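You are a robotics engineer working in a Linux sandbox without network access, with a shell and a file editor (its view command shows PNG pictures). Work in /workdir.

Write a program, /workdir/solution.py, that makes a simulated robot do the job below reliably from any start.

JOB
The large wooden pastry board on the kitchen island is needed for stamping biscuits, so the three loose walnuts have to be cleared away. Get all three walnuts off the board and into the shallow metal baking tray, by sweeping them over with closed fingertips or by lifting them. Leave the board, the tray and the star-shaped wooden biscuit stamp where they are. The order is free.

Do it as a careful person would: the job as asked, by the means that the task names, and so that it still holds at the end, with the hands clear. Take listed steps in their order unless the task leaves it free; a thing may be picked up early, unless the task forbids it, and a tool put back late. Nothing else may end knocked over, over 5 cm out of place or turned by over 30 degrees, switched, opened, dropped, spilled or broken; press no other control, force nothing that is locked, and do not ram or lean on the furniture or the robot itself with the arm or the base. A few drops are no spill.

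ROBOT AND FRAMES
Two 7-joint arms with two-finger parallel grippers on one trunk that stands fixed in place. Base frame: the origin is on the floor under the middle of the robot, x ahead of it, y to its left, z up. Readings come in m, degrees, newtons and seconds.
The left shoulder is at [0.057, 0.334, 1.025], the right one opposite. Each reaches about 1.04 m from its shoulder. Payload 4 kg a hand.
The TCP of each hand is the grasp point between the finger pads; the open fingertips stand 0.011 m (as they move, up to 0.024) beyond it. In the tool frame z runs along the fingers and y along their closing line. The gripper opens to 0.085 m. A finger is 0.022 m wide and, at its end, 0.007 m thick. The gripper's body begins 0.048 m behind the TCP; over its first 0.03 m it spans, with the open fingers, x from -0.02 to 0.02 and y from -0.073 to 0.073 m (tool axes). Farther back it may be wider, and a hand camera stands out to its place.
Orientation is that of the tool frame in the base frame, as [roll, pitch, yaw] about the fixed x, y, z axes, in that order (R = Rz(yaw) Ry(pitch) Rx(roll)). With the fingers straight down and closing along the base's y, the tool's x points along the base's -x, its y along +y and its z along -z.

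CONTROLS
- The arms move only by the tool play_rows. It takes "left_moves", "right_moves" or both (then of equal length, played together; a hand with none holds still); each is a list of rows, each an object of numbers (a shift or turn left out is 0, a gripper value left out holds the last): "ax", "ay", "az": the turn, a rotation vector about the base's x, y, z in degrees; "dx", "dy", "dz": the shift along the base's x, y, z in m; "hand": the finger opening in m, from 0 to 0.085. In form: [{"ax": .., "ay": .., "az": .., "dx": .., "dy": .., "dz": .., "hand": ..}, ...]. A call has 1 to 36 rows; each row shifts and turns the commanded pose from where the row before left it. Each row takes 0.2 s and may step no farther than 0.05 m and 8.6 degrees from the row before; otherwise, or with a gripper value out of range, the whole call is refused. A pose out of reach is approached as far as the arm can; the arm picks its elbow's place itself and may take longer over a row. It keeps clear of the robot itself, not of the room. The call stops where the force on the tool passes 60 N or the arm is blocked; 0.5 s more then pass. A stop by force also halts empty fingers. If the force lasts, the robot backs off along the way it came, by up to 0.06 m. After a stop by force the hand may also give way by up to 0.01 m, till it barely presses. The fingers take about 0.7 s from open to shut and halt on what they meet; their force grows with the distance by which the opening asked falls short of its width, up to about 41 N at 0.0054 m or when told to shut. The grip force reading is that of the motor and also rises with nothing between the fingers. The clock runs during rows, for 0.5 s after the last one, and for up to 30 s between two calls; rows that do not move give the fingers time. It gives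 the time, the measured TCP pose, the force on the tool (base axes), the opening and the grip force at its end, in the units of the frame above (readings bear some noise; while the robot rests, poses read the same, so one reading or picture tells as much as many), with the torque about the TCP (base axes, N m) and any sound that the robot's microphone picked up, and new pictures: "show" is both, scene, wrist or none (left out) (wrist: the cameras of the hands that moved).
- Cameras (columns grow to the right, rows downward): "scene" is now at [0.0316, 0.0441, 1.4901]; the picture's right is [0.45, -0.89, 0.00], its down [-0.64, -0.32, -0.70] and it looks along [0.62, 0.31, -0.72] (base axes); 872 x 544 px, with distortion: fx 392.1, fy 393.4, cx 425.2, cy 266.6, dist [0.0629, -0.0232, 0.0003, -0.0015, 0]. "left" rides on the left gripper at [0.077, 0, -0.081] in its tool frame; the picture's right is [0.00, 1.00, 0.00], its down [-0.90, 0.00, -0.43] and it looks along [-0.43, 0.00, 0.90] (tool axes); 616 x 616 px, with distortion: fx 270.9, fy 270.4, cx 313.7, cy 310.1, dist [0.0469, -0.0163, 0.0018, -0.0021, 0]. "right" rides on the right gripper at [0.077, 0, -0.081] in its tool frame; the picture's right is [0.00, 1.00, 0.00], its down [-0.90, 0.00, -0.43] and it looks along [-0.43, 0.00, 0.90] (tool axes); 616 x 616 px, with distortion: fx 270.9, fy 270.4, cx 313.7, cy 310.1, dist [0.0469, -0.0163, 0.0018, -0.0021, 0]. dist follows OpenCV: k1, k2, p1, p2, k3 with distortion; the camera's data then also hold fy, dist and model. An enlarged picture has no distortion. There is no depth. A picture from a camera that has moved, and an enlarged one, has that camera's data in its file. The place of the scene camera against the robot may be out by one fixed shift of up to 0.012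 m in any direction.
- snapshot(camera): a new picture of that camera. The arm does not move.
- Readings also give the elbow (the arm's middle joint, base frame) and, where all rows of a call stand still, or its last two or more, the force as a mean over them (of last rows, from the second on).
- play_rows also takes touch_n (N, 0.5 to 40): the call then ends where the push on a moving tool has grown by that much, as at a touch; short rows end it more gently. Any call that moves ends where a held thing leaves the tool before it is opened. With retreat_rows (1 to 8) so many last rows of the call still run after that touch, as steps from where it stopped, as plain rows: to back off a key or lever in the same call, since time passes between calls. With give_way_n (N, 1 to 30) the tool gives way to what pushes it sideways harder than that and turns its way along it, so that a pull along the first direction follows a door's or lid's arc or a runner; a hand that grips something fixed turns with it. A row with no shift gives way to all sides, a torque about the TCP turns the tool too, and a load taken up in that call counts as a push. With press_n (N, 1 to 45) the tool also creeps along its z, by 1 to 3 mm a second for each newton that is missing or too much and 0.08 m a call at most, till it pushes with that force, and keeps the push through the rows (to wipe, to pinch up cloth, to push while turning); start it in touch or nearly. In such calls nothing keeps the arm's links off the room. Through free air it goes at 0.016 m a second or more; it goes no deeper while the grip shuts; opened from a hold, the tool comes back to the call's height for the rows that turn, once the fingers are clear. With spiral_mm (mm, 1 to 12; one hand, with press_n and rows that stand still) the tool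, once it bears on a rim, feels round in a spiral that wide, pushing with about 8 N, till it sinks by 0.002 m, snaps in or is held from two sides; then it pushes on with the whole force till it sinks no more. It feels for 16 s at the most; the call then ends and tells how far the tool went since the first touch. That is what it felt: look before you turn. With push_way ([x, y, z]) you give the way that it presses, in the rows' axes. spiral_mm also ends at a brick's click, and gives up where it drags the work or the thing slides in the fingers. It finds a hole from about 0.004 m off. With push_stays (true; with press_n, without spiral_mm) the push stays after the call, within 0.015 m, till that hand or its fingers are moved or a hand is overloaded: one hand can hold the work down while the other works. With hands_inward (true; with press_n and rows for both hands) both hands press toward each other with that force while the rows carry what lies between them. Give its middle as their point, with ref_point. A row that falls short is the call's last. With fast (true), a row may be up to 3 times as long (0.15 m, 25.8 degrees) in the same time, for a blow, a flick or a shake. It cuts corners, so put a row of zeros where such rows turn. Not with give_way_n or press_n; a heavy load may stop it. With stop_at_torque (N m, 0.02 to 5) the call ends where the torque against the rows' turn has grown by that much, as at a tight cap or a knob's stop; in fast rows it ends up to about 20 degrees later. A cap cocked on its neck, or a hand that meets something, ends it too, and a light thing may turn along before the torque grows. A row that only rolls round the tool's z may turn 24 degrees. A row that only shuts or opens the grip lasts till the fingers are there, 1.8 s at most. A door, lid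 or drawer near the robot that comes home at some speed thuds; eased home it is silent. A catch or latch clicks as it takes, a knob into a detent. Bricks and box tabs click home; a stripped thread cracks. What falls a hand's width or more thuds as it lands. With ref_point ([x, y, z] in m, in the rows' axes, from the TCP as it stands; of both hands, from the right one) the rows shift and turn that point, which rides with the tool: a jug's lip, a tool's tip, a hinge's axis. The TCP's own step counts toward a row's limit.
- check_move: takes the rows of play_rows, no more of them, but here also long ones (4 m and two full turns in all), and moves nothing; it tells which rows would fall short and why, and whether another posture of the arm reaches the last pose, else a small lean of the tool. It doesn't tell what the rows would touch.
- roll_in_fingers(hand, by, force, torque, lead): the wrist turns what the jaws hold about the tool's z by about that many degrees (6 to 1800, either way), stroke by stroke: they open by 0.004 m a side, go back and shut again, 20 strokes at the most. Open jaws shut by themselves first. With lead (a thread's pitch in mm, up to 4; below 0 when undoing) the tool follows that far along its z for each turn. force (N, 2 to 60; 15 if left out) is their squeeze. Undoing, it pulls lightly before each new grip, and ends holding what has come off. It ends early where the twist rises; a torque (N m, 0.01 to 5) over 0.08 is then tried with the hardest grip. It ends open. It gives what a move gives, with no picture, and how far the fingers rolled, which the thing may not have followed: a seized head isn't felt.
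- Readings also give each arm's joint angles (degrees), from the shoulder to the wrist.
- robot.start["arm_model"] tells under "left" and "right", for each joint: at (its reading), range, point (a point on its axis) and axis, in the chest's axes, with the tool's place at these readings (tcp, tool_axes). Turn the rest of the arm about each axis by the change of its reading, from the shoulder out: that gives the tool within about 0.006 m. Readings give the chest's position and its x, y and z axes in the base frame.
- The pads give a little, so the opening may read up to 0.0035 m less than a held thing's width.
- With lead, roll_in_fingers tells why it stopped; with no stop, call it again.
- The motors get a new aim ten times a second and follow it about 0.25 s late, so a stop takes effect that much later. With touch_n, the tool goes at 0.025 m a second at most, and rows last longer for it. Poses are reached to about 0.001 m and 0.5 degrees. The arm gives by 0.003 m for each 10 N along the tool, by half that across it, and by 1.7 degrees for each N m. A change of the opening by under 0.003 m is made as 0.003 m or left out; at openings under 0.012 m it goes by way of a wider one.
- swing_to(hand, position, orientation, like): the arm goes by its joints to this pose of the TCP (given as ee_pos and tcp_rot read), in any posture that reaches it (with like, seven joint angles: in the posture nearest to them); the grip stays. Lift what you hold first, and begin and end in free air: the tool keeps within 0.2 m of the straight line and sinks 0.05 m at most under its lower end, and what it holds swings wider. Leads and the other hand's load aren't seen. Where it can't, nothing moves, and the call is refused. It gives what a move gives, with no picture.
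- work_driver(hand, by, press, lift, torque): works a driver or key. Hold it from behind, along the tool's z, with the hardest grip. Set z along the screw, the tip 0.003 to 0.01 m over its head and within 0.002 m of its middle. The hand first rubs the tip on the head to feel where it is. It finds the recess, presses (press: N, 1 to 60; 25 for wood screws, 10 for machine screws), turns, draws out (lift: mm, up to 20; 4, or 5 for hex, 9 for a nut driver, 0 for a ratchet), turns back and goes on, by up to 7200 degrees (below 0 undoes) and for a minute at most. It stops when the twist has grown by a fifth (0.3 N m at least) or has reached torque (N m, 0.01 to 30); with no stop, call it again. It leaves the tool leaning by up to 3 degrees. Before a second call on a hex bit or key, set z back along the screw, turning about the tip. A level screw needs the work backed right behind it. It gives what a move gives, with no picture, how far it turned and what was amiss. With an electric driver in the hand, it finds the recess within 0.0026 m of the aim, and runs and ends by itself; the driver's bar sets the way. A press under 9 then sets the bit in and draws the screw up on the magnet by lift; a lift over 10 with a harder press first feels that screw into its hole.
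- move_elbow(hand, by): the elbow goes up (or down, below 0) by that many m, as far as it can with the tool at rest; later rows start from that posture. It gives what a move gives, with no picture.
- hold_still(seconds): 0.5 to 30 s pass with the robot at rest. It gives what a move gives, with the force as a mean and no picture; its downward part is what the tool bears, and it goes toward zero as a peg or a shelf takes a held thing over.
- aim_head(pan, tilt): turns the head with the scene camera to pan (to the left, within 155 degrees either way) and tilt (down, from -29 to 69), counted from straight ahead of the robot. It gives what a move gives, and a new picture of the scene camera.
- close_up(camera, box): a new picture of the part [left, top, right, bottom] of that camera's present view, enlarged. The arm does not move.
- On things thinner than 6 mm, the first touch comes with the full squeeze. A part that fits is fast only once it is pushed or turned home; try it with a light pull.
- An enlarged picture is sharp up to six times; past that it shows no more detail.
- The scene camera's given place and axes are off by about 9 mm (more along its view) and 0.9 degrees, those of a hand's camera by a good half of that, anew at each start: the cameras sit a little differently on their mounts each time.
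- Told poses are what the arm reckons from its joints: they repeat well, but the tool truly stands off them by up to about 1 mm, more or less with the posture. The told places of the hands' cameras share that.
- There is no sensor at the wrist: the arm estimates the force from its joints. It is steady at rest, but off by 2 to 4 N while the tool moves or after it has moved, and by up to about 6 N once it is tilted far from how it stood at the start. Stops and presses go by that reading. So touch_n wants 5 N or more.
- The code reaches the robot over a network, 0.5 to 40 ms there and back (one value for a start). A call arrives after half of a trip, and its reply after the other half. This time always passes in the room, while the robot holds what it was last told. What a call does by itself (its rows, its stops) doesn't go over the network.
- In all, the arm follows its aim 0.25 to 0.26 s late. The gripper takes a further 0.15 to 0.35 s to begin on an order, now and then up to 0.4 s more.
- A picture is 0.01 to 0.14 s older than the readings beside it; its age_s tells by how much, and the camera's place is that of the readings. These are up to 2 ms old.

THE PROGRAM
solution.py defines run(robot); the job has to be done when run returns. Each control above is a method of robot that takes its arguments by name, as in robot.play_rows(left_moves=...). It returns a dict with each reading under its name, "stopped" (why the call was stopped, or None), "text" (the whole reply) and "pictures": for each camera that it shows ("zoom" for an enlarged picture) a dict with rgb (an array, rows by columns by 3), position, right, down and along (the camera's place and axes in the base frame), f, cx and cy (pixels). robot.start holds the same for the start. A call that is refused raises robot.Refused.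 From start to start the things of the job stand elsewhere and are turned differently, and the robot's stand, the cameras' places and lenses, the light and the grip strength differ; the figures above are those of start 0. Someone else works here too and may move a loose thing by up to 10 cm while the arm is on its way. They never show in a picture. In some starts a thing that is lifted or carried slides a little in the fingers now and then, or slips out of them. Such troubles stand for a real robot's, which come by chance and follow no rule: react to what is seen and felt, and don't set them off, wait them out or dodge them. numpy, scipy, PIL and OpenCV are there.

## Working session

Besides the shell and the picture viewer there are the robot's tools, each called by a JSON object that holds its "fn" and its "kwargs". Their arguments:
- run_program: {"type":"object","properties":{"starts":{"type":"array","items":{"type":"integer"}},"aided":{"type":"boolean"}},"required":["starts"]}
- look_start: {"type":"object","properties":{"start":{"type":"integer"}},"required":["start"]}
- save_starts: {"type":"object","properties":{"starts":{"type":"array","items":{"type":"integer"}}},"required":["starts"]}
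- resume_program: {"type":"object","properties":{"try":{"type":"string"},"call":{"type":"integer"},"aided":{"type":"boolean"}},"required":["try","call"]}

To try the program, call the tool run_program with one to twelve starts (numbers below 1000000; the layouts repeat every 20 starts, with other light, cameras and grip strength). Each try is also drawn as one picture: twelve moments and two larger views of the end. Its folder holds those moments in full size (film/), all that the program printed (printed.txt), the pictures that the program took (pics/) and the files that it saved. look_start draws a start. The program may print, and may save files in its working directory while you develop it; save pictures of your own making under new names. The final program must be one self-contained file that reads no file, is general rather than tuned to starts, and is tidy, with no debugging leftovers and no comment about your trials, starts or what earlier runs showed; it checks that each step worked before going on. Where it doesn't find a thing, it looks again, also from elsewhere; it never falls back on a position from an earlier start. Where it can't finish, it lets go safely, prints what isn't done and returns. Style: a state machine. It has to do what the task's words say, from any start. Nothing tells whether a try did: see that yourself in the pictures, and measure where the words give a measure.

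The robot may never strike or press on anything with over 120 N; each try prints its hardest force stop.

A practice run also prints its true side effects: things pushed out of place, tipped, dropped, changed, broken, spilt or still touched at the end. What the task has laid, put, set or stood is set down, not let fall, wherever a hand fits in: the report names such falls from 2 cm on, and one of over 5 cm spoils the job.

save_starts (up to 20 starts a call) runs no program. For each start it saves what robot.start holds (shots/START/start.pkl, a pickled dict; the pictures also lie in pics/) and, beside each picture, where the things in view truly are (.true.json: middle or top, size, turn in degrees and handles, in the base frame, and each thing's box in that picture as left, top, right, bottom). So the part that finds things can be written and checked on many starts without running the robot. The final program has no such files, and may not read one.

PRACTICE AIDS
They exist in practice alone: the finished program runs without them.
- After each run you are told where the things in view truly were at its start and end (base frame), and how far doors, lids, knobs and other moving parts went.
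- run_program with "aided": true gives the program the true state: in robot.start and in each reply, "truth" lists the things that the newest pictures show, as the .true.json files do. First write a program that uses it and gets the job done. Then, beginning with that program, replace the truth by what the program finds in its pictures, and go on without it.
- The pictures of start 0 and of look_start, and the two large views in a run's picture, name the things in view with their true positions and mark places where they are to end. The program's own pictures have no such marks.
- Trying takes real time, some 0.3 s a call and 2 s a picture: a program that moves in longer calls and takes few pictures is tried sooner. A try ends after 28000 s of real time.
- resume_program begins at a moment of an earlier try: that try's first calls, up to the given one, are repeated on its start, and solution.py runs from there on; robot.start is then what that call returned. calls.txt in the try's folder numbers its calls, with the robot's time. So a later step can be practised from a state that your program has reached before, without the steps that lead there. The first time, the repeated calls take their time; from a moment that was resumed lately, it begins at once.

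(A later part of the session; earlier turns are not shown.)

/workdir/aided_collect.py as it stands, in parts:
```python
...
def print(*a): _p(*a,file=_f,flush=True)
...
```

View /workdir/m.png

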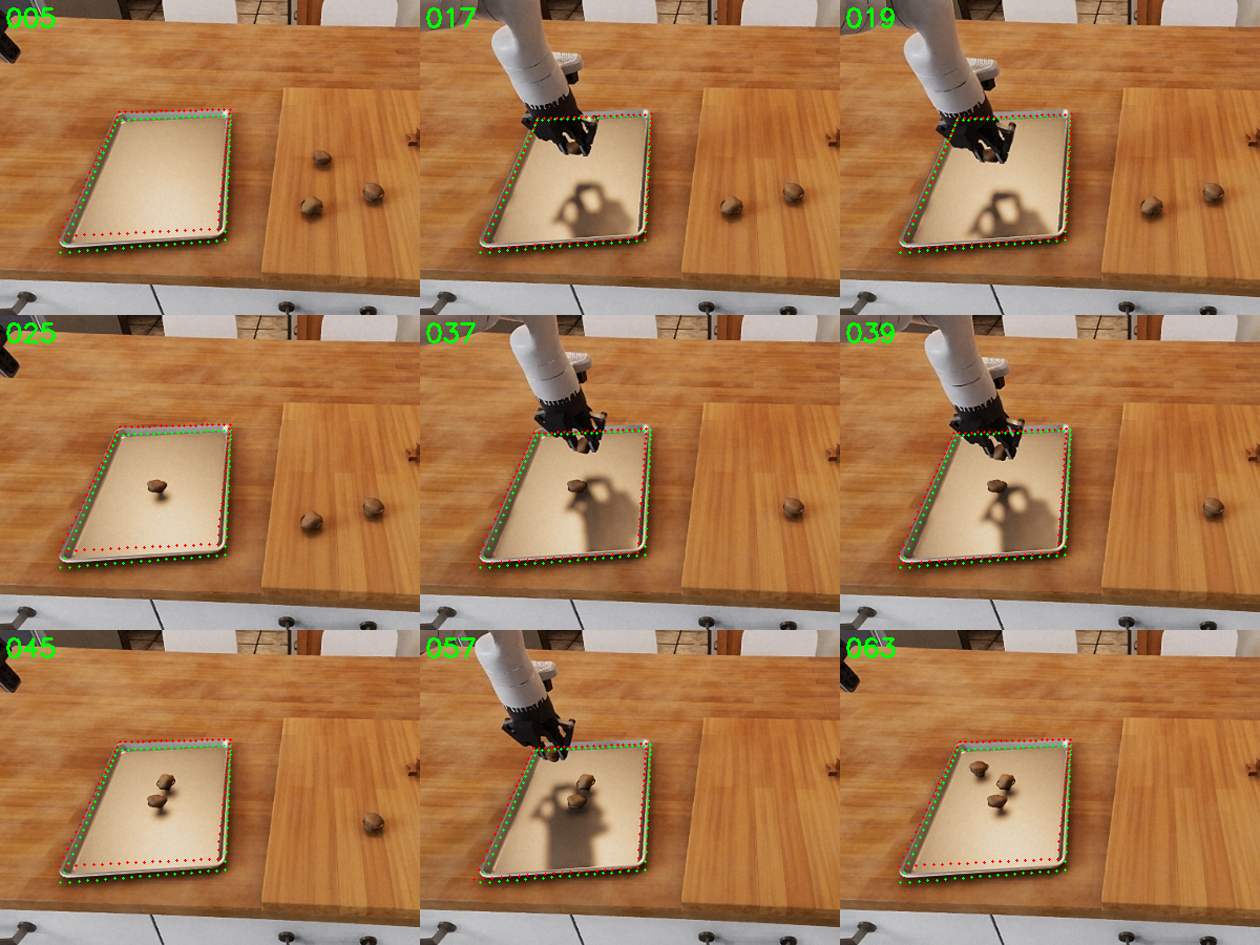

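```bash
cd /workdir && md5sum solution.py main.py final_v3.py && wc -l solution.py && python3 -c "import ast;ast.parse(open('solution.py').read());print('parses')" && grep -nE "open\(|pickle|imwrite|imread|truth|np\.load|np\.save" solution.py; echo "grep done"; ls runs | tail -5
```

```text
102cf785eb1c7d33e92823304a4aed58  solution.py
102cf785eb1c7d33e92823304a4aed58  main.py
102cf785eb1c7d33e92823304a4aed58  final_v3.py
895 solution.py
parses
grep done
016_start52107
016_start6148
016_start6902
016_start703189
016_start8984
```

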